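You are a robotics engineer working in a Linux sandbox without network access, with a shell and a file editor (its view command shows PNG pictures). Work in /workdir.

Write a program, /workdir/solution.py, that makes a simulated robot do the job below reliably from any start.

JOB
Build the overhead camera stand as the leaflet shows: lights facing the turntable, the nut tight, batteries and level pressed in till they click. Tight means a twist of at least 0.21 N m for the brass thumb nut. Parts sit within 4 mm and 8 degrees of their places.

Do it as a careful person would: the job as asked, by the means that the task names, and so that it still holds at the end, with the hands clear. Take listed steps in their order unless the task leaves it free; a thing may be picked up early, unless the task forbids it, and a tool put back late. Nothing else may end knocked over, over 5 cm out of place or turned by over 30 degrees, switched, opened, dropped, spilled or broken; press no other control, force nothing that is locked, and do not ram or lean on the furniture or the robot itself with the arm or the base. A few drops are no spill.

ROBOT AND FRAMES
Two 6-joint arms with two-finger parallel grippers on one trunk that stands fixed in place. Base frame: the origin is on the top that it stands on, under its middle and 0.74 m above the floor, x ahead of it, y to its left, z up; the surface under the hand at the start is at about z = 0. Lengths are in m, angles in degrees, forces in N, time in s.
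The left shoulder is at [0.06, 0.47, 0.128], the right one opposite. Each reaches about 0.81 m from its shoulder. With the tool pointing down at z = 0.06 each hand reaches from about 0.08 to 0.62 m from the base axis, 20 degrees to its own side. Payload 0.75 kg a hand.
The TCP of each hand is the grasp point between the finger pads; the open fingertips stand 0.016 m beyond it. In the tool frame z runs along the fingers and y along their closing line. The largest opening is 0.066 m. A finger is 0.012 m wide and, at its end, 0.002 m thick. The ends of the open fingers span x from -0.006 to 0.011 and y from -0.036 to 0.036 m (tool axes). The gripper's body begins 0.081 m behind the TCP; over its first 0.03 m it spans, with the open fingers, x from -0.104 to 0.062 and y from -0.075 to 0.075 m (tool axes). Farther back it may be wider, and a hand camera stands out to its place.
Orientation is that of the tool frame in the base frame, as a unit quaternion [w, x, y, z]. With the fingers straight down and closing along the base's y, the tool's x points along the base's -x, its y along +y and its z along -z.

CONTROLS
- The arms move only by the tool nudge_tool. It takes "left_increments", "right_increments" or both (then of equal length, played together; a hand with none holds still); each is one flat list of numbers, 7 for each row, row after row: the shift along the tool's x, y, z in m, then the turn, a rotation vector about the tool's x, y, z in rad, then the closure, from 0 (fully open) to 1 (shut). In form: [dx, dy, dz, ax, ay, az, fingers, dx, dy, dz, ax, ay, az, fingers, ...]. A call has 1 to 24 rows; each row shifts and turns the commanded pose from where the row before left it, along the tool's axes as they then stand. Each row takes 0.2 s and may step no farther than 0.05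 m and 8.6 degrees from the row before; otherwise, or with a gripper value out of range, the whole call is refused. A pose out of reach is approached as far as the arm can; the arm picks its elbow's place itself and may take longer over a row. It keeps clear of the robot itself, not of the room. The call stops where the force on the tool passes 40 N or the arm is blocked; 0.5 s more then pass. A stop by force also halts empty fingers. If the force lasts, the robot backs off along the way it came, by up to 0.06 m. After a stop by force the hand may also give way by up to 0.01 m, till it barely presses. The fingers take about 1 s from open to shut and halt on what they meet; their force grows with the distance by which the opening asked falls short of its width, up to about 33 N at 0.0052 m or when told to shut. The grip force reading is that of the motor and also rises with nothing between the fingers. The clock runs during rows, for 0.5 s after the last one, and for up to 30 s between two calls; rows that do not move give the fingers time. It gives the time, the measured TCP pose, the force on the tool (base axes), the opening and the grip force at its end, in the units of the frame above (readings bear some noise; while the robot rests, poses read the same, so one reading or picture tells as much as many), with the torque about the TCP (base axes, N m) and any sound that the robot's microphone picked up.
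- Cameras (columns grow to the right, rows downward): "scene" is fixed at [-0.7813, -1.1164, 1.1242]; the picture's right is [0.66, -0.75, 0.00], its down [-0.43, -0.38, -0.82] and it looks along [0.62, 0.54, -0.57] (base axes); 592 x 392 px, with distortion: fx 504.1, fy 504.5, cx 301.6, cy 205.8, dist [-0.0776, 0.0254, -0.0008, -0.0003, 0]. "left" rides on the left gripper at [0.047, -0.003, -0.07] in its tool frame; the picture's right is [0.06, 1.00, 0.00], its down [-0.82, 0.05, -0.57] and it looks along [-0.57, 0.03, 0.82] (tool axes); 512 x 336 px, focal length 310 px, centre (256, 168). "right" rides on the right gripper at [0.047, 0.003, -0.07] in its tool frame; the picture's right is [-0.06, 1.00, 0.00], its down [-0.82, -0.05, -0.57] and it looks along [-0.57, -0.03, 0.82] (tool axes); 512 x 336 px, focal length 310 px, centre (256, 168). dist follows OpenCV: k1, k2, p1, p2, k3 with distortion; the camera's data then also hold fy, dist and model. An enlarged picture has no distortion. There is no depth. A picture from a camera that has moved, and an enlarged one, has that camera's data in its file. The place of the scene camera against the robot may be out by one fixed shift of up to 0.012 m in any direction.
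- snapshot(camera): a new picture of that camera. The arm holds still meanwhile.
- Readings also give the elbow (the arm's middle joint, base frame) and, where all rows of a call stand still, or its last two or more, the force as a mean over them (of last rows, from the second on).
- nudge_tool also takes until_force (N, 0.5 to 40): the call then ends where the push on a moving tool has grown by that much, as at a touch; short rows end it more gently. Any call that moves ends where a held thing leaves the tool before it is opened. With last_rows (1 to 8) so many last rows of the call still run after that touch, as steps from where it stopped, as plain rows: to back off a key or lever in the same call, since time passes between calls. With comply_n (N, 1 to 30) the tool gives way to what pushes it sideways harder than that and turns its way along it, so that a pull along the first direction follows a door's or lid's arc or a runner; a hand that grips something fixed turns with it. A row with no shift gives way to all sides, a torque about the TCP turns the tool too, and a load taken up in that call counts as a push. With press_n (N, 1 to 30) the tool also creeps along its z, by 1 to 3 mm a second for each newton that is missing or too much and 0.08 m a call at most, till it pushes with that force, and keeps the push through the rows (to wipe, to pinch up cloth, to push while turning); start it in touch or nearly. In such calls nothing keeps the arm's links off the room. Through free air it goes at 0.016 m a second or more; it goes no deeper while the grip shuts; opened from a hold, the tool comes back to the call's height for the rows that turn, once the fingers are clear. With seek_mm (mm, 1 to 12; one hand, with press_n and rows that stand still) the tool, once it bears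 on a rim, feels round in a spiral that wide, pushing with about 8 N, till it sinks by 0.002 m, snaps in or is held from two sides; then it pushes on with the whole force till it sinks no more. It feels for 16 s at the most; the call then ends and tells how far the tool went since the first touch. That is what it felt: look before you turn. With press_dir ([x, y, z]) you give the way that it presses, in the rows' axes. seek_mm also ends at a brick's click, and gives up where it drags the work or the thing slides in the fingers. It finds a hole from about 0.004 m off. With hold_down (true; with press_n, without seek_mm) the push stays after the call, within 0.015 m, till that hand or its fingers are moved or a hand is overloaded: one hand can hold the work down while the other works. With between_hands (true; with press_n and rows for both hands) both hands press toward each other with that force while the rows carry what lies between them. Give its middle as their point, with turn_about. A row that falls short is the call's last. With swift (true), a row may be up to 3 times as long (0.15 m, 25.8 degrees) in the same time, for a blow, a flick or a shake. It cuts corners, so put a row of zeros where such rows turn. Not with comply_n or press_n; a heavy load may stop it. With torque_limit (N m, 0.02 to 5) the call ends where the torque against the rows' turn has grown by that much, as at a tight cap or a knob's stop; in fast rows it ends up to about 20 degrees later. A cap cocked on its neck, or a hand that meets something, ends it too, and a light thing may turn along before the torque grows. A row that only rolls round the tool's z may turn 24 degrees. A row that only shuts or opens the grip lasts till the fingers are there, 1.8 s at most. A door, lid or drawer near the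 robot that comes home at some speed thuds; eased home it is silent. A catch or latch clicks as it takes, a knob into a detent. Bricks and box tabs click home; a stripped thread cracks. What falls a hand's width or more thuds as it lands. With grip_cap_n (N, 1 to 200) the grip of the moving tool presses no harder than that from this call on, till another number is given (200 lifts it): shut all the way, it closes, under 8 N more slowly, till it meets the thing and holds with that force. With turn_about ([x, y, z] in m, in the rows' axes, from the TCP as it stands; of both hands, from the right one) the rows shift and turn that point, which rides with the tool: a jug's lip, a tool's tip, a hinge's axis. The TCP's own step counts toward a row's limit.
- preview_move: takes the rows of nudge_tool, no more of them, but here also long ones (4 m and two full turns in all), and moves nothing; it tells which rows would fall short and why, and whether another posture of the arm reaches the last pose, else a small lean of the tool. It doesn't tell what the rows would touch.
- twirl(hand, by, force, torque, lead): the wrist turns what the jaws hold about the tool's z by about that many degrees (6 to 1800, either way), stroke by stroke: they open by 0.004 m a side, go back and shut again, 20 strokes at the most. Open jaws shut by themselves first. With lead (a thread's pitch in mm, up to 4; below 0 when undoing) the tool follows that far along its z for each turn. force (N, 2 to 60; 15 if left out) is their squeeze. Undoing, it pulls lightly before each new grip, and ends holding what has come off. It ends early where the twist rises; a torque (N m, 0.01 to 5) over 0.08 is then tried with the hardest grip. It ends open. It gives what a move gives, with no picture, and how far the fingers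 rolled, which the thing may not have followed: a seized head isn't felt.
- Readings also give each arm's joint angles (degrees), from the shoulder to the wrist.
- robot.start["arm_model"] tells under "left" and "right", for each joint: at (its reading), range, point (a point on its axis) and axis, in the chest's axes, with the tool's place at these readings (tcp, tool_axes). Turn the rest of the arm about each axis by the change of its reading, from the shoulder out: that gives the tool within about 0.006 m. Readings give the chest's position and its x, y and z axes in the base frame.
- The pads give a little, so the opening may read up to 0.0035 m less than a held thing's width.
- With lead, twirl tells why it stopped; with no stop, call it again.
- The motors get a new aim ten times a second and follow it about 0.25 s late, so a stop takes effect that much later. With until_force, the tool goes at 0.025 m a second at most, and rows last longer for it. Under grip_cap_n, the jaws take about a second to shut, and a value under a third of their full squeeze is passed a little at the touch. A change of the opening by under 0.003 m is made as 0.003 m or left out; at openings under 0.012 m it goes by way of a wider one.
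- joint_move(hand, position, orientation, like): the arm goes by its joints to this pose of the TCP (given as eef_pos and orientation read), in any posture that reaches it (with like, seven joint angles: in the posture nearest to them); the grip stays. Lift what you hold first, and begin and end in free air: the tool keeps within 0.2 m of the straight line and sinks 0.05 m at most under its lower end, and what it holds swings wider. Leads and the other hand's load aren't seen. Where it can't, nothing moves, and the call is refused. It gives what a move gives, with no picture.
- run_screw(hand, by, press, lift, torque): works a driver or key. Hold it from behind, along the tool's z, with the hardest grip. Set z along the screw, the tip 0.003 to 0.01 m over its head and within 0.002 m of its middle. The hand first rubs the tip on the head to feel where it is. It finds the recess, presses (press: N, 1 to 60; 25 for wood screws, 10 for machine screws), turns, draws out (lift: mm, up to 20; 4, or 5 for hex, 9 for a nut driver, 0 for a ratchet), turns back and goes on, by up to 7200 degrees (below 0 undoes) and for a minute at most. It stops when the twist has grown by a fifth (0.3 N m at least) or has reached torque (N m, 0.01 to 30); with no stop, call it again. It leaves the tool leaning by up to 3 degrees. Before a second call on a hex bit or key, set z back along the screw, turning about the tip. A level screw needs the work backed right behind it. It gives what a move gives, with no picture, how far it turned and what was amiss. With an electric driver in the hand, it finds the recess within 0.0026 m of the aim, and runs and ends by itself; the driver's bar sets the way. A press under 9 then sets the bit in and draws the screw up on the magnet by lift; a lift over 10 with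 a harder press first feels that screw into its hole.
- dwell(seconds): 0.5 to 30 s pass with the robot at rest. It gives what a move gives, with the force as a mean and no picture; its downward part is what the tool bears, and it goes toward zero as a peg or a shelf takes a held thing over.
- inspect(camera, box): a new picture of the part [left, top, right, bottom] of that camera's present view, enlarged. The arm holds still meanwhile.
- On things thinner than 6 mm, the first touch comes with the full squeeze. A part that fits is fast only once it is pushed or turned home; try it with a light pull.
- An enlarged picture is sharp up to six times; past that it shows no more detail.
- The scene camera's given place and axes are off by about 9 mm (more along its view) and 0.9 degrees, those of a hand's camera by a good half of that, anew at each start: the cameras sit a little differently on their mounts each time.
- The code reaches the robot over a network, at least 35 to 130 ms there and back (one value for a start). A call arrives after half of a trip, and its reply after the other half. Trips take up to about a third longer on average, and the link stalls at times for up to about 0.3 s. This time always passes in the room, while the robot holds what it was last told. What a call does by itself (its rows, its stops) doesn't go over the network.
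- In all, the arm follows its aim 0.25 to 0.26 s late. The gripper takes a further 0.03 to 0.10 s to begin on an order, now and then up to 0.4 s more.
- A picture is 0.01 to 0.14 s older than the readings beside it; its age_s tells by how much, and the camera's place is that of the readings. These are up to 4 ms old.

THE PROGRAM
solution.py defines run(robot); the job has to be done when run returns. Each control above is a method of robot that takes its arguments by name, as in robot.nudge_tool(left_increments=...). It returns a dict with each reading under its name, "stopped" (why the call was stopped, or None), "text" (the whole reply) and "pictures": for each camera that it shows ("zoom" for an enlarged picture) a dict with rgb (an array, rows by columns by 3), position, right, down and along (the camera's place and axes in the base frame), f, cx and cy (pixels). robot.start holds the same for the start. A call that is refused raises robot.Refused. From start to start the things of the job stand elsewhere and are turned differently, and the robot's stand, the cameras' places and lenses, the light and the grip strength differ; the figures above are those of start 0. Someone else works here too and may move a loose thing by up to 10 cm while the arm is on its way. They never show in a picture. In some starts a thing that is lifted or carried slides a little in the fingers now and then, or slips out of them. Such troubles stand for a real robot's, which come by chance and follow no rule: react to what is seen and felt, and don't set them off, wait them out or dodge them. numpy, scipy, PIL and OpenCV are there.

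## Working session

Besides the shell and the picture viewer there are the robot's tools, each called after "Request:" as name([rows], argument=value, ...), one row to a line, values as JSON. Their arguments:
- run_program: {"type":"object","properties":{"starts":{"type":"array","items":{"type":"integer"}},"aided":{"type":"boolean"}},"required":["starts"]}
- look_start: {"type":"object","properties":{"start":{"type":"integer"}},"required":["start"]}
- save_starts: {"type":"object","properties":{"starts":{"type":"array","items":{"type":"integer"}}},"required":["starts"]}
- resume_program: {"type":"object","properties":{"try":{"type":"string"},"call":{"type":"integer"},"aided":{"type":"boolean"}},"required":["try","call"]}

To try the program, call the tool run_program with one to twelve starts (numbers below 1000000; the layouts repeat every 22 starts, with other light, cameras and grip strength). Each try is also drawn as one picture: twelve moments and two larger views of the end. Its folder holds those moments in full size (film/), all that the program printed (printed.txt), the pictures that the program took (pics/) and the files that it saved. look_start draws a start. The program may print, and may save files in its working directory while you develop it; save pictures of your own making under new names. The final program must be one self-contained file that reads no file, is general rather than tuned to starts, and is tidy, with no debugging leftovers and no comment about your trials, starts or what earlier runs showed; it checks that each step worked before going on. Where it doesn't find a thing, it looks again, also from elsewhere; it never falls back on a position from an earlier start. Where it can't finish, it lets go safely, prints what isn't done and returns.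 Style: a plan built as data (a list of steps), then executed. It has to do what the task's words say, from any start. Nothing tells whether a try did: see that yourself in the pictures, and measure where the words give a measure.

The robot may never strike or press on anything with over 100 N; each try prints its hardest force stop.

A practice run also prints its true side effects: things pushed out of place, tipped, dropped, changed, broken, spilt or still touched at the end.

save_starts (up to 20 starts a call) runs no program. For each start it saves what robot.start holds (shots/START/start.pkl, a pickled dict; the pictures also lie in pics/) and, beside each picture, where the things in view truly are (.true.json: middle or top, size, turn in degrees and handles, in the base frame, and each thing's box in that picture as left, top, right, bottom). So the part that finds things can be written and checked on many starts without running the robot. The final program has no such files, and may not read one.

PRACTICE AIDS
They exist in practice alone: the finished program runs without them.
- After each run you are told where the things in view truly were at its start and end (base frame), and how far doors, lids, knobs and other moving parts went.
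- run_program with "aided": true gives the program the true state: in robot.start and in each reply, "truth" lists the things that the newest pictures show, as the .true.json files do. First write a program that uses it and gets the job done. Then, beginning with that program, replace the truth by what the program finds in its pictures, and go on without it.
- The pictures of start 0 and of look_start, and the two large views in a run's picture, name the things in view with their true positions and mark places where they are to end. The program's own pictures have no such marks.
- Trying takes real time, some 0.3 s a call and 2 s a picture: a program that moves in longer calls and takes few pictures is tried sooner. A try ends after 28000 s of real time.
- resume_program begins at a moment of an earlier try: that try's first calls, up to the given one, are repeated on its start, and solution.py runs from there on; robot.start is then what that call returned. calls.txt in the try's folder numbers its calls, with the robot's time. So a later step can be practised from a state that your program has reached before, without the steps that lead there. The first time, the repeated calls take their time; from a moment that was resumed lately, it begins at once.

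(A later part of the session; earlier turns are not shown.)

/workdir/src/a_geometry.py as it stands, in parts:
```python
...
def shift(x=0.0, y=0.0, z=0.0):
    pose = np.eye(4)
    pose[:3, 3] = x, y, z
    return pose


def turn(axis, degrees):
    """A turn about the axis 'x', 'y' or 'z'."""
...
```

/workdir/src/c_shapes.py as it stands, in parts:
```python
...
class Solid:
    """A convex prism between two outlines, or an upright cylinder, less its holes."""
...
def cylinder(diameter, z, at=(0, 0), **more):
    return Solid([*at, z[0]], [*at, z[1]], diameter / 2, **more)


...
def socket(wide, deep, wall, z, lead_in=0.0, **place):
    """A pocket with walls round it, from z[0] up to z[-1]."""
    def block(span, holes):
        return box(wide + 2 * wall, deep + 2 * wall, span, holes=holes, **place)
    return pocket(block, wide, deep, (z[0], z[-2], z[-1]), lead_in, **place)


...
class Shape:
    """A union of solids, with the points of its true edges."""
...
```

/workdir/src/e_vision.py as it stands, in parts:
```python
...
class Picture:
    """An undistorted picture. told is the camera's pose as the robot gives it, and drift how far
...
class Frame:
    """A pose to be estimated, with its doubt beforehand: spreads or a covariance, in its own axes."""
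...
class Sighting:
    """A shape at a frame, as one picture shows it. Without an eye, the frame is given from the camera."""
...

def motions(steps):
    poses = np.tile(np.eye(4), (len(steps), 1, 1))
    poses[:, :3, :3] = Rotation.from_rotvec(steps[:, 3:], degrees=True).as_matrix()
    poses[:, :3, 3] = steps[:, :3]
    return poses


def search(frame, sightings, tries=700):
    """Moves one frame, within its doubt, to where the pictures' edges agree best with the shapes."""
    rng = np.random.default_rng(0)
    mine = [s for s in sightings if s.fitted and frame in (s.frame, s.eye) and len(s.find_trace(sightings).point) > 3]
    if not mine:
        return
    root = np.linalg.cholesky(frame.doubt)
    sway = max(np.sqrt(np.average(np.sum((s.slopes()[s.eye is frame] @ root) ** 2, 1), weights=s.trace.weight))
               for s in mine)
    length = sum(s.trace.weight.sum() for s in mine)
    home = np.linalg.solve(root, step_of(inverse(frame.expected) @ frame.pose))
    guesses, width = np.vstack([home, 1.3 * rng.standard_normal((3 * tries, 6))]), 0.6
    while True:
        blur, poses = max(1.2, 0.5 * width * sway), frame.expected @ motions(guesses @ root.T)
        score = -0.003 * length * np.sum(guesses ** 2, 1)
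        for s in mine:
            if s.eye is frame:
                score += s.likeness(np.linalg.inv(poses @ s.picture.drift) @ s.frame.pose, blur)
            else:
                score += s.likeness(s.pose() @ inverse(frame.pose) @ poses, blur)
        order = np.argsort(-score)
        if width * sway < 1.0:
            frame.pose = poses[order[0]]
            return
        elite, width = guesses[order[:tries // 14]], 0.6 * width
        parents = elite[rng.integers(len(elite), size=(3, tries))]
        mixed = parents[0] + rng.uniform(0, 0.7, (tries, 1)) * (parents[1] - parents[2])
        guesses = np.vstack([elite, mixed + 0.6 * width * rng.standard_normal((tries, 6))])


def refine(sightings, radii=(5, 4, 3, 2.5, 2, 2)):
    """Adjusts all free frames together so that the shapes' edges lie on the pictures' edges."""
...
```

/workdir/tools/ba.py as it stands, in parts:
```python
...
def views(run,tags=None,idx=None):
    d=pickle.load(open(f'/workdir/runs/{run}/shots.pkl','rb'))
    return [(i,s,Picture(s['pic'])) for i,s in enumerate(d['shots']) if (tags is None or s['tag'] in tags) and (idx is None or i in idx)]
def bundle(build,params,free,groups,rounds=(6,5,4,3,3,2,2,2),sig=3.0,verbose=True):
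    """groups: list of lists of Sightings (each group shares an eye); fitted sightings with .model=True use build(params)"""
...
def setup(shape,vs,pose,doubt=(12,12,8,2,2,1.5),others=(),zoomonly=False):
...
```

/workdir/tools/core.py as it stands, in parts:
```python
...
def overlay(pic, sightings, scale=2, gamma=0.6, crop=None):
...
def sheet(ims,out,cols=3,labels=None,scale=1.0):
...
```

View /workdir/pics/m1.png

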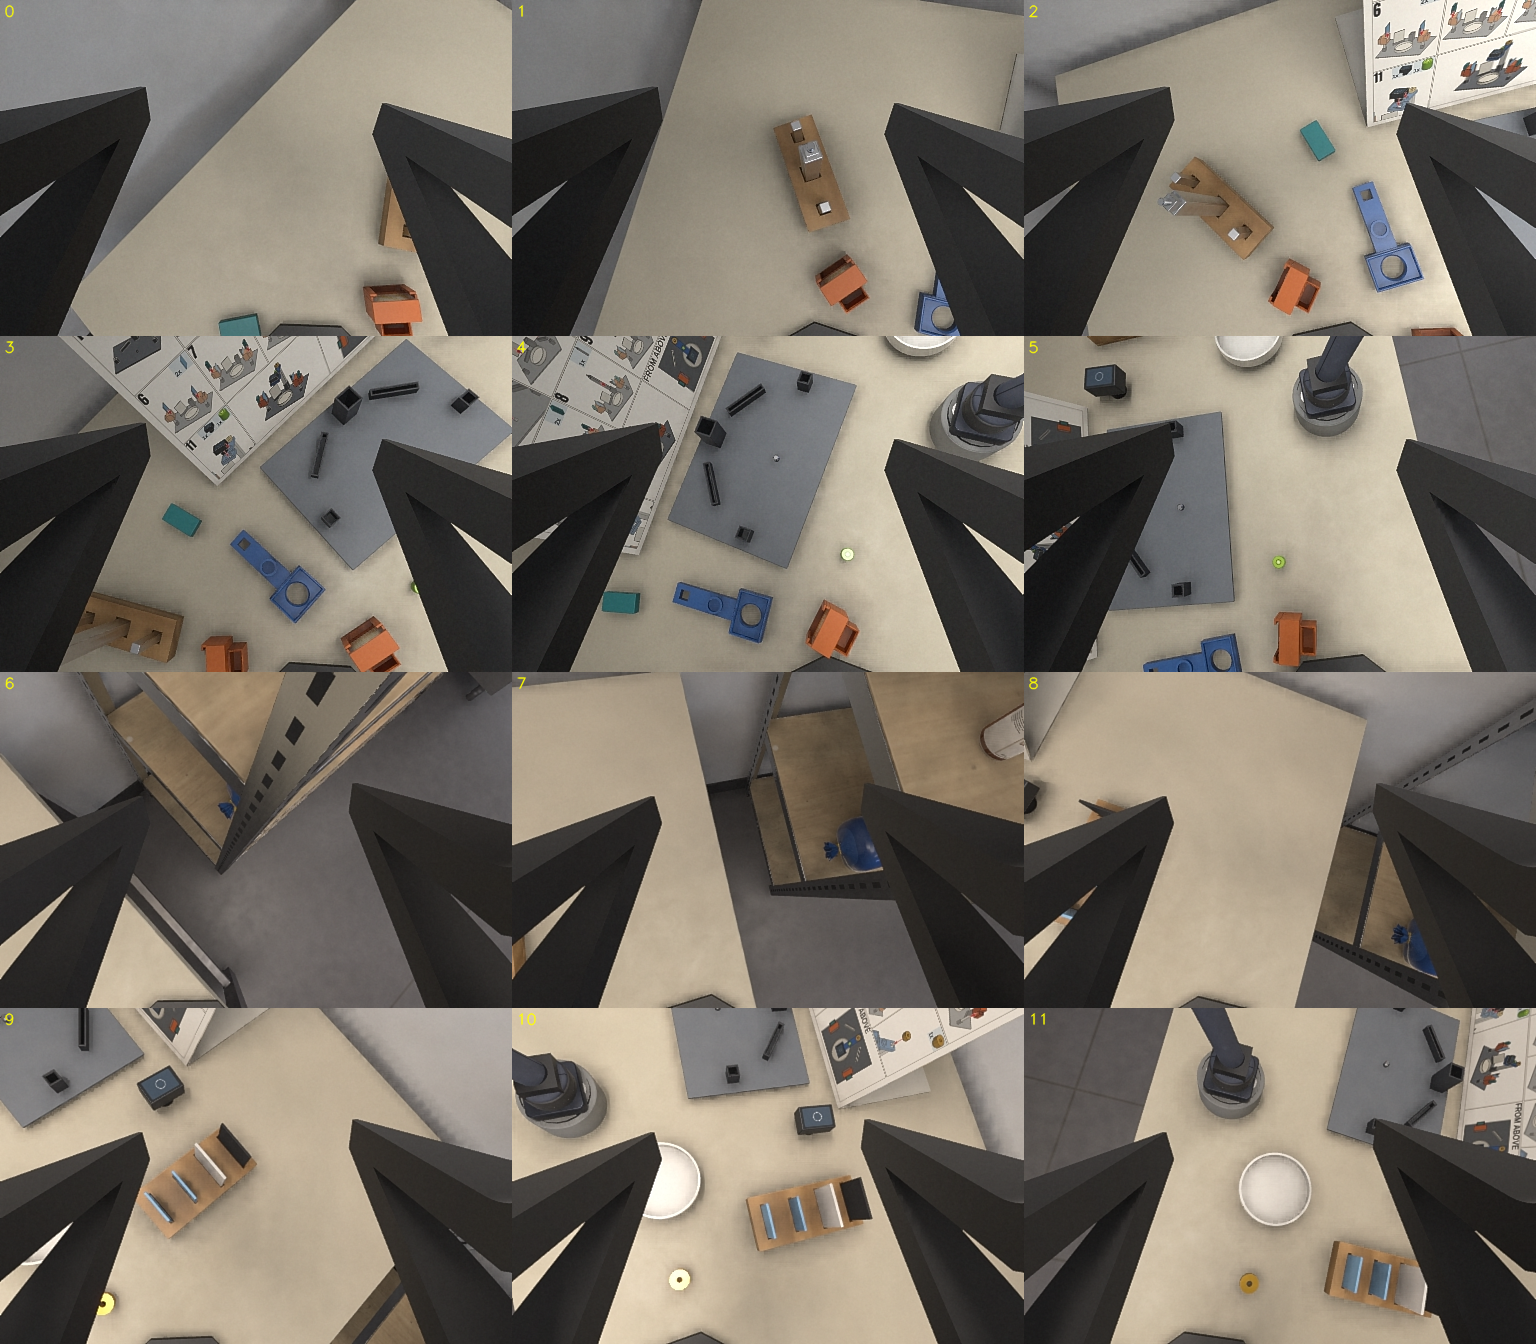

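View /workdir/pics/m2.png

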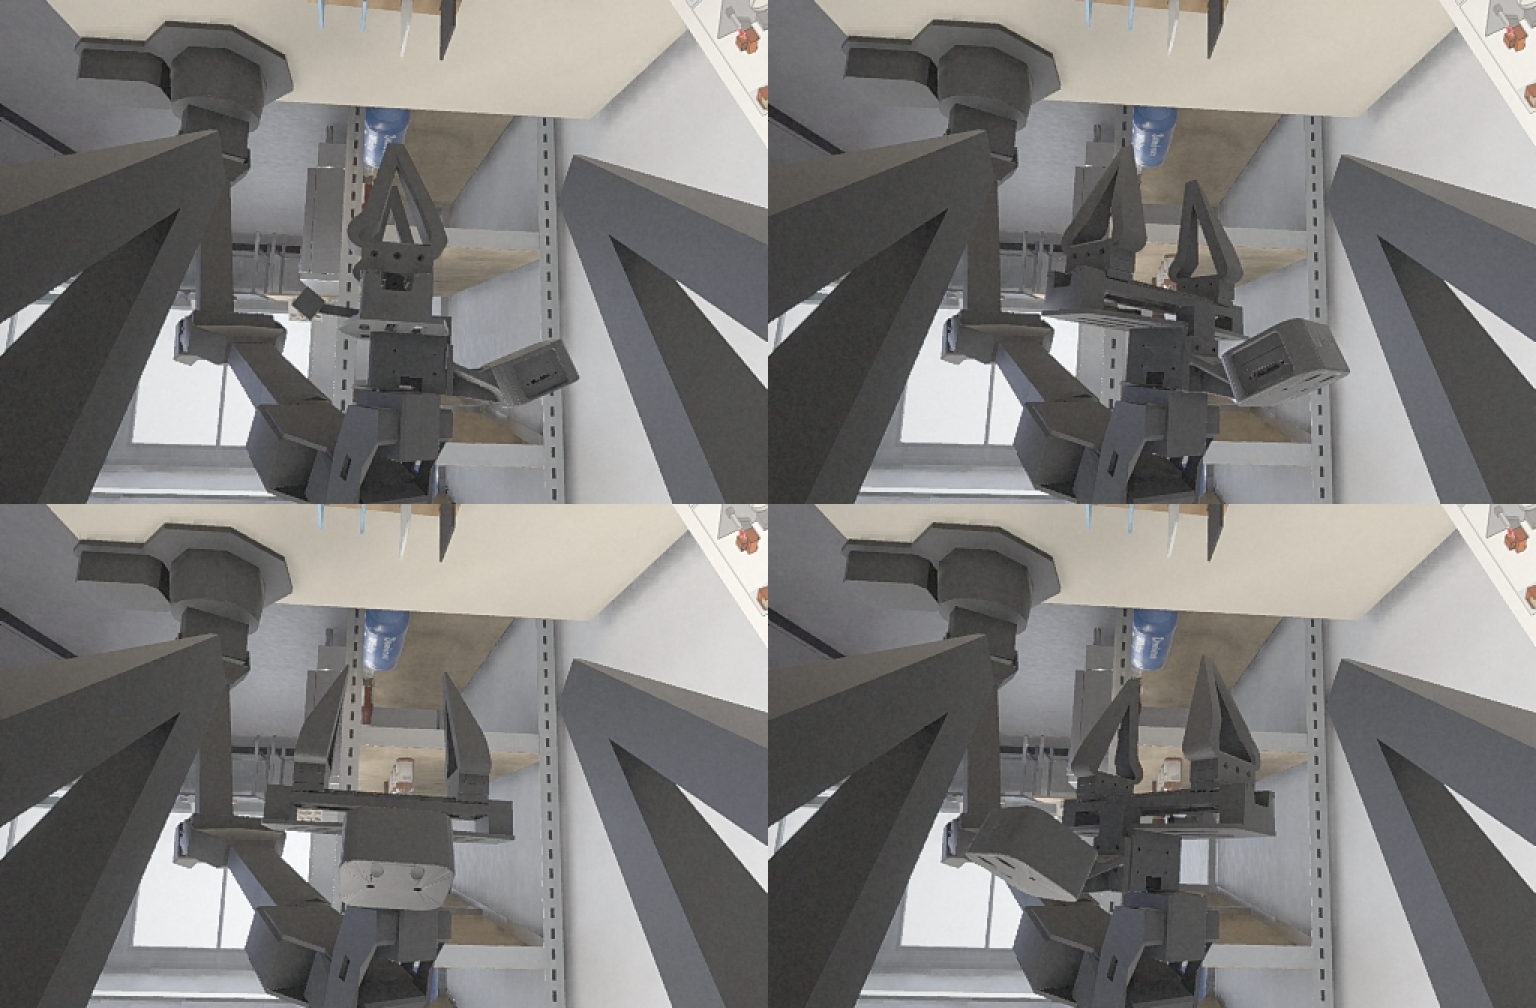

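```bash
cd /workdir
export OMP_NUM_THREADS=1 && python3 - <<'E'
import sys; sys.path.insert(0,'/workdir/tools')
from core import *
d=pickle.load(open('runs/005_start4/shots.pkl','rb'))
ims=[(255*(s['pic']['rgb']/255.)**.6).astype(np.uint8) for s in d['shots'] if s['tag'] in('light1','light2') and s['box'] is not None]
print(len(ims)); sheet(ims[:9],'m1.png',3,labels=list(range(12)))
E
```

```text
6
```

View /workdir/pics/m1.png

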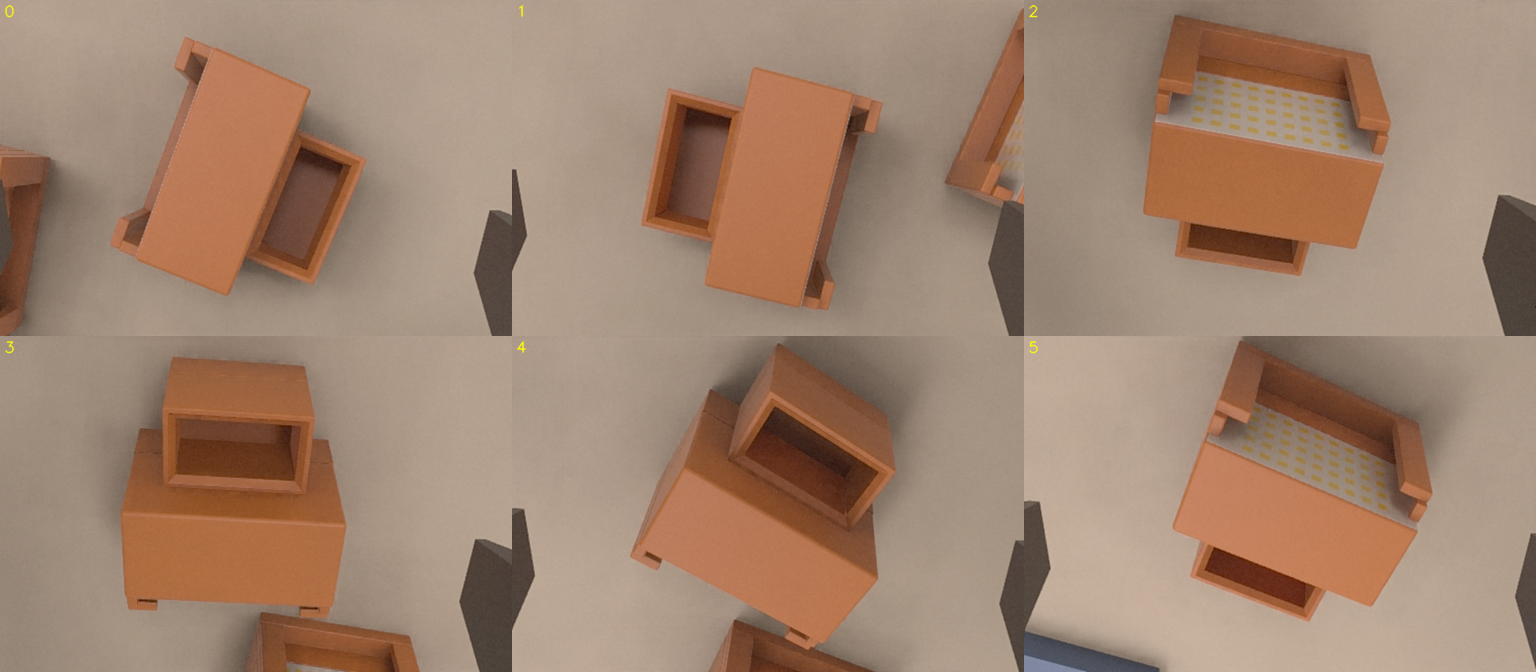

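```bash
cd /workdir && cat > /tmp/t9.py <<'E'
import sys; sys.path.insert(0,'/workdir/tools')
from ba import *
import inspect
def P0(f): return {k:v.default for k,v in inspect.signature(f).parameters.items()}
def light(W=56,y0=-12,y1=12,H=50,pw=31,pd=15,pt=2.5,py=-22,ph=36,pf=5,s0=13.5,ry=19,rx=24.7,rw=2.5,rh=42,lx=19,lt=2.5,bh=6,c=1.5):
    return Shape(box(W,y1-y0,(0,H),at=(0,(y0+y1)/2),fillet=0.6),*socket(pw,pd,pt,(0,pf,ph),c,at=(0,py)),
      *[box(rw,ry-s0,(0,rh),at=(k*(rx+rw/2),(ry+s0)/2)) for k in(-1,1)],*[box(rx+rw-lx,lt,(0,rh),at=(k*(rx+rw+lx)/2,ry+lt/2)) for k in(-1,1)],box(2*(rx+rw),ry+lt-y1,(0,bh),at=(0,(y1+ry+lt)/2)))
P=P0(light)
for it in range(3):
    g=setup(light(**P),views('005_start4',['light1']),shift(403,601)@turn('z',-22+180)@shift(y=4.5))+setup(light(**P),views('005_start4',['light2']),shift(417,505)@turn('z',166+180)@shift(y=4.5))
    P=bundle(light,P,[k for k in P if k not in ('W','y0','c')],g,rounds=(8,6,4,3,2,2))
ims=[overlay(s.picture,x,1) for x in g for s in x if getattr(s,'model',False) and s.picture.f>320]
sheet(ims,'m2.png',3,scale=1.25)
E
export OMP_NUM_THREADS=1; python3 /tmp/t9.py
```

```text
y1=13.61±0.07 H=49.52±0.30 pw=31.46±0.06 pd=15.20±0.06 pt=2.74±0.03 py=-22.29±0.05 ph=35.66±0.26 pf=3.68±0.41 s0=14.47±0.19 ry=19.77±0.07 rx=25.75±0.09 rw=2.20±0.09 rh=40.18±0.28 lx=19.00±3.00 lt=2.58±0.07 bh=5.27±0.28
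support [0.85 0.8  0.83 0.79 0.8  0.63 0.62 0.49 0.87 0.78 0.76 0.65]
y1=14.06±0.06 H=50.20±0.25 pw=31.33±0.06 pd=15.10±0.05 pt=2.86±0.03 py=-22.51±0.04 ph=35.97±0.22 pf=5.53±0.47 s0=15.88±0.11 ry=19.76±0.07 rx=25.81±0.08 rw=2.39±0.09 rh=39.84±0.23 lx=19.00±3.00 lt=2.67±0.07 bh=5.10±0.23
support [0.88 0.87 0.83 0.87 0.91 0.81 0.84 0.85 0.88 0.87 0.88 0.82]
y1=14.05±0.06 H=50.66±0.24 pw=31.28±0.05 pd=15.06±0.05 pt=2.91±0.03 py=-22.50±0.04 ph=36.38±0.21 pf=11.10±0.42 s0=16.18±0.09 ry=19.83±0.07 rx=25.81±3.00 rw=2.39±3.00 rh=40.16±0.23 lx=20.27±0.04 lt=2.54±0.07 bh=5.19±0.24
support [0.91 0.89 0.84 0.86 0.92 0.8  0.86 0.88 0.9  0.87 0.88 0.84]
```

View /workdir/pics/m2.png

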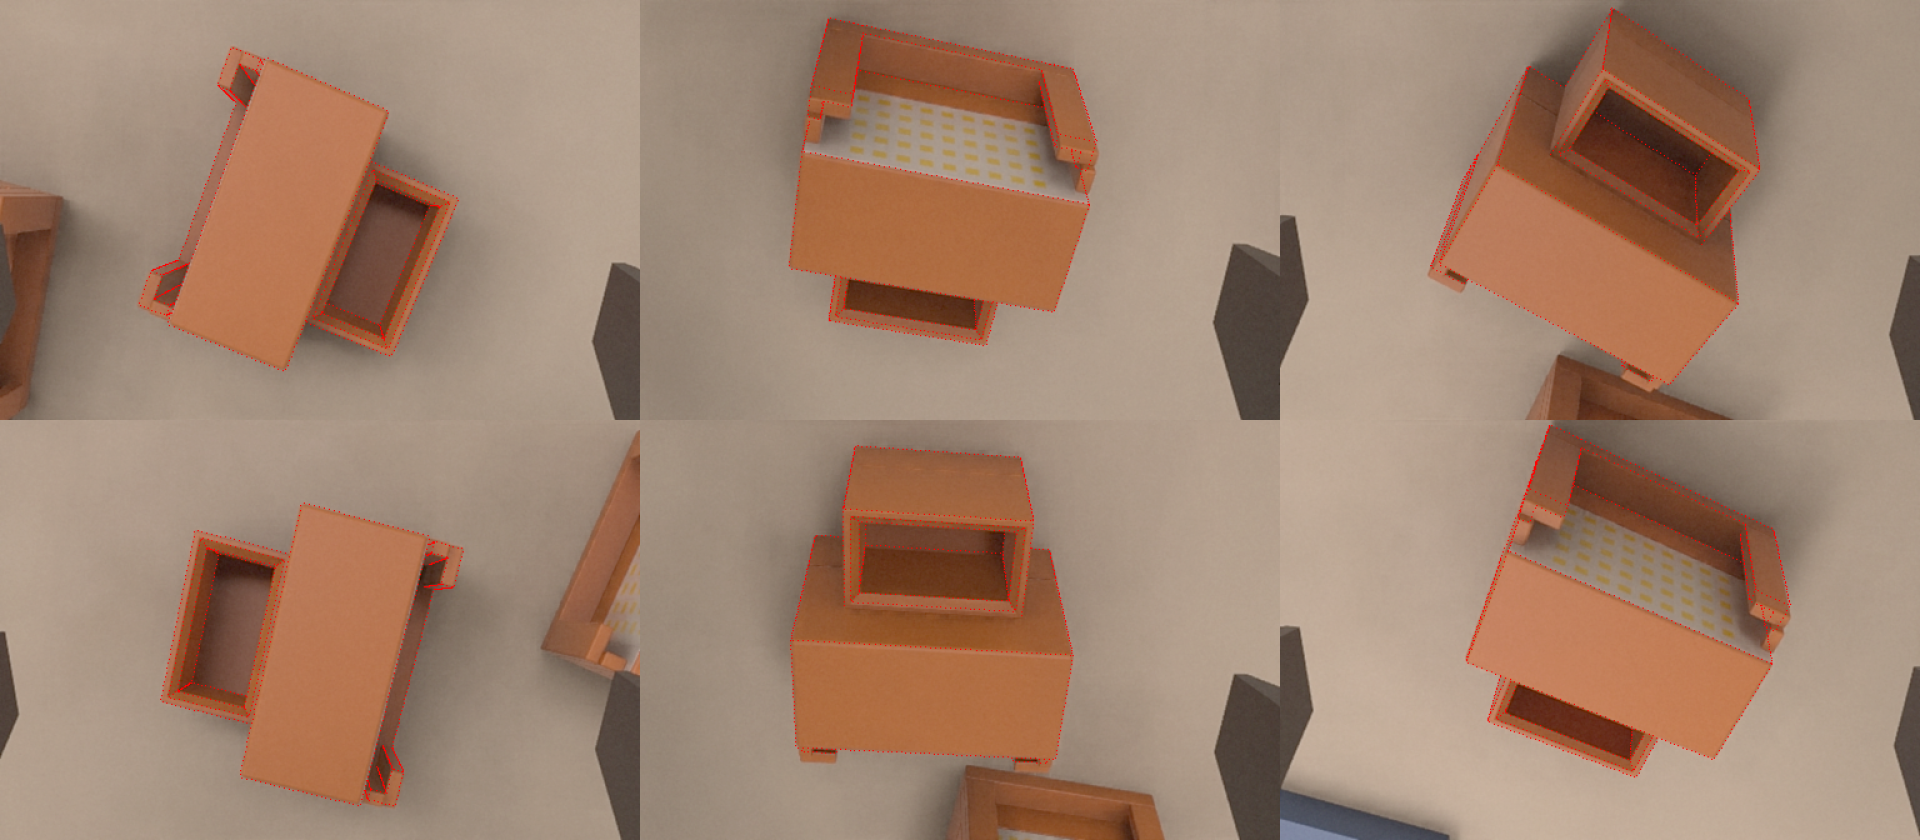

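```bash
cd /workdir
cat > src/a_geometry.py <<'E'
import itertools
from collections import namedtuple

import cv2
import numpy as np
from scipy.optimize import least_squares
from scipy.spatial import cKDTree
from scipy.spatial.transform import Rotation

# ---------------------------------------------------------------- rigid motions (mm, degrees)

DEG = np.pi / 180
UP = np.array([0.0, 0.0, 1.0])


def unit(v):
    return v / np.maximum(np.linalg.norm(v, axis=-1, keepdims=True), 1e-12)


def grid(*axes):
    """All combinations of the given values, one to a row."""
    return np.stack(np.meshgrid(*axes, indexing="ij"), -1).reshape(-1, len(axes)).astype(float)


def shift(x=0.0, y=0.0, z=0.0):
    pose = np.zeros(np.broadcast(x, y, z).shape + (4, 4)) + np.eye(4)
    pose[..., 0, 3], pose[..., 1, 3], pose[..., 2, 3] = x, y, z
    return pose


def turn(axis, degrees):
    """A turn about the axis 'x', 'y' or 'z'."""
    j, k = {"x": (1, 2), "y": (2, 0), "z": (0, 1)}[axis]
    angle = np.asarray(degrees) * DEG
    pose = np.zeros(angle.shape + (4, 4)) + np.eye(4)
    pose[..., j, j] = pose[..., k, k] = np.cos(angle)
    pose[..., k, j], pose[..., j, k] = np.sin(angle), -np.sin(angle)
    return pose


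def motion(step):
    """The pose for a shift step[:3] and a rotation vector step[3:]."""
    step = np.asarray(step, float)
    pose = shift(*step.T[:3])
    pose[..., :3, :3] = Rotation.from_rotvec(step[..., 3:], degrees=True).as_matrix()
    return pose


def step_of(pose):
    """The inverse of motion()."""
    return np.concatenate([pose[..., :3, 3], Rotation.from_matrix(pose[..., :3, :3]).as_rotvec(degrees=True)], -1)


def inverse(pose):
    back = np.zeros_like(pose) + np.eye(4)
    back[..., :3, :3] = np.swapaxes(pose[..., :3, :3], -1, -2)
    back[..., :3, 3:] = -back[..., :3, :3] @ pose[..., :3, 3:]
    return back


def carry(pose, points):
    offset = pose[..., None, :3, 3] if np.ndim(points) > 1 else pose[..., :3, 3]
    return points @ np.swapaxes(pose[..., :3, :3], -1, -2) + offset


def gap_between(a, b):
    """Distance and angle between poses."""
    step = step_of(inverse(a) @ b)
    return np.linalg.norm(step[..., :3], axis=-1), np.linalg.norm(step[..., 3:], axis=-1)


def heading(pose):
    return np.arctan2(pose[..., 1, 0], pose[..., 0, 0]) / DEG


def lean(pose):
    return np.arccos(np.clip(pose[..., 2, 2], -1, 1)) / DEG


def adjoint(pose):
    """Maps a small step in a frame's own axes to the same step in the outer frame."""
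    rot, (x, y, z) = pose[:3, :3], pose[:3, 3]
    out = np.zeros((6, 6))
    out[:3, :3] = out[3:, 3:] = rot
    out[:3, 3:] = np.array([[0, -z, y], [z, 0, -x], [-y, x, 0]]) @ rot * DEG
    return out
E
cat > src/b_kinematics.py <<'E'
# ---------------------------------------------------------------- arm kinematics

UPPER_ARM, ELBOW_OFFSET, FOREARM, HAND_LENGTH = 300.0, 60.0, 300.0, 200.0
LINKS = shift(x=[0, 0, ELBOW_OFFSET, 0, 0, 0], z=[0, 0, UPPER_ARM, FOREARM, 0, 0])
DOWN = turn("y", 180)


def pose_from_reading(reading, hand):
    w, x, y, z = reading[hand + "_orientation"]
    pose = shift(*np.array(reading[hand + "_eef_pos"]) * 1000)
    pose[:3, :3] = Rotation.from_quat([x, y, z, w]).as_matrix()
    return pose


class Kinematics:
    """Six joints: waist, shoulder, elbow, forearm roll, wrist pitch and wrist roll."""

    def __init__(self, start, hand):
        model = start["arm_model"][hand]
        self.shoulder = (np.array(start["chest position"]) + model["point"][1]) * 1000
        self.sense = np.array([model["axis"][0][2], 1, 1] * 2)[[0, 1, 2, 3, 4, 0]]
        self.limits = np.array(model["range"])[[0, 1, 3, 4, 5, 6]]

    def chain(self, joints):
        """The frames after each joint, and last the tool's."""
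        pose, frames = shift(*self.shoulder), []
        for link, axis, angle in zip(LINKS, "zyyzyz", np.moveaxis(joints * self.sense, -1, 0)):
            pose = pose @ link @ turn(axis, angle)
            frames.append(pose)
        return frames + [pose @ shift(z=HAND_LENGTH)]

    def forward(self, joints):
        return self.chain(joints)[-1]

    def solve(self, pose):
        """The joints for tool poses, with the elbow up and the wrist bent forward; stretched where out of reach."""
        x, y, z = np.moveaxis(pose[..., :3, 3] - HAND_LENGTH * pose[..., :3, 2] - self.shoulder, -1, 0)
        upper, crook = np.hypot(UPPER_ARM, ELBOW_OFFSET), np.arctan2(ELBOW_OFFSET, UPPER_ARM)
        bend = np.arccos(np.clip((x * x + y * y + z * z - upper ** 2 - FOREARM ** 2) / (2 * upper * FOREARM), -1, 1))
        rise = np.arctan2(np.hypot(x, y), z) - np.arctan2(FOREARM * np.sin(bend), upper + FOREARM * np.cos(bend))
        wrist = inverse(turn("z", np.arctan2(y, x) / DEG) @ turn("y", (rise + bend) / DEG)) @ pose
        angles = [np.arctan2(y, x), rise - crook, bend + crook, np.arctan2(wrist[..., 1, 2], wrist[..., 0, 2]),
                  np.arccos(np.clip(wrist[..., 2, 2], -1, 1)), np.arctan2(wrist[..., 2, 1], -wrist[..., 2, 0])]
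        return np.stack(angles, -1) / DEG * self.sense

    def leeway(self, joints):
        """Degrees left to the nearest joint stop, stretched elbow or straight wrist."""
        low = np.maximum(self.limits[:, 0], [-150, -180, 22, -110, 14, -180])
        high = np.minimum(self.limits[:, 1], [150, 180, 180, 110, 180, 180])
        return np.min(np.minimum(joints - low, high - joints) * [1, 1, 0.5, 1, 0.5, 1], -1)
E
python3 - <<'E'
s=open('/workdir/src/e_vision.py').read()
a=s.index('def motions(steps):'); b=s.index('def search(')
s=s[:a]+s[b:]
s=s.replace('motions(guesses','motion(guesses').replace('np.linalg.inv(poses @','inverse(poses @')
open('/workdir/src/e_vision.py','w').write(s)
E
cat > /tmp/t10.py <<'E'
import sys; sys.path.insert(0,'/workdir/tools')
from dev1 import *
import time
d=pickle.load(open('runs/008_start16/shots.pkl','rb')); st=d['start']
K={h:Kinematics(st,h) for h in('left','right')}
q=np.random.default_rng(0).uniform([-50,-40,30,-90,20,-170],[100,60,150,90,120,170],(5000,6))
t=time.time(); T=K['left'].forward(q); q2=K['left'].solve(T); print(time.time()-t,np.percentile(np.abs(q2-q).max(1),[50,90,99]))
def wedge(a,b):
    (z0,x0,x1,y0,y1),(z1,X0,X1,Y0,Y1)=a,b
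    return Solid([[x0,y0,z0],[x1,y0,z0],[x1,y1,z0],[x0,y1,z0]],[[X0,Y0,z1],[X1,Y0,z1],[X1,Y1,z1],[X0,Y1,z1]])
def finger(s):
    L=[(-81,-20,20,6,24),(-56,-20,20,6,24),(-46,-26,26,6.4,24),(-30,-17.8,17.9,4.4,21.2),(15.6,-1.24,8.5,-.1,1.9)]
    L=[(z,a,b,s*c,s*e) for z,a,b,c,e in L]
    return Shape(*[wedge(a,b) for a,b in zip(L,L[1:])])
hand=Shape(box(44,150,(-105,-78)),box(56,56,(-165,-105)),box(80,48,(-140,-82),at=(-64,0)),box(40,20,(-105,-78),at=(42,0)),box(60,80,(-225,-165)),spacing=3)
fore=Shape(box(40,40,(0,170)),box(60,80,(170,325)),box(70,90,(-40,40)),spacing=3)
upper=Shape(box(30,30,(60,300)),box(50,80,(-40,70)),box(100,90,(270,330),at=(35,0)),spacing=3)
foot=Shape(cylinder(120,(0,75)),cylinder(230,(0,20)),box(100,100,(0,70),at=(-120,0)),spacing=3)
ims=[]
for s in d['shots']:
    if s['tag']!='hand': continue
    p=Picture(s['pic']); T=pose_from_reading(s['reading'],'right'); fr=K['right'].chain(K['right'].solve(T))
    eye=Frame(p.told,(10,10,10,3,3,3))
    S=[Sighting(p,finger(k),Frame(T@shift(y=k*33)),eye) for k in(1,-1)]+[Sighting(p,hand,Frame(T),eye)]
    search(eye,S); refine(S)
    S+=[Sighting(p,fore,Frame(fr[2]),eye),Sighting(p,upper,Frame(fr[1]),eye),Sighting(p,foot,Frame(shift(60,-470)),eye)]
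    ims.append(overlay(p,S,2))
sheet(ims,'m2.png',2,scale=.85)
E
export OMP_NUM_THREADS=1; python3 /tmp/t10.py
```

```text
0.00727081298828125 [  0.     0.   189.79]
```

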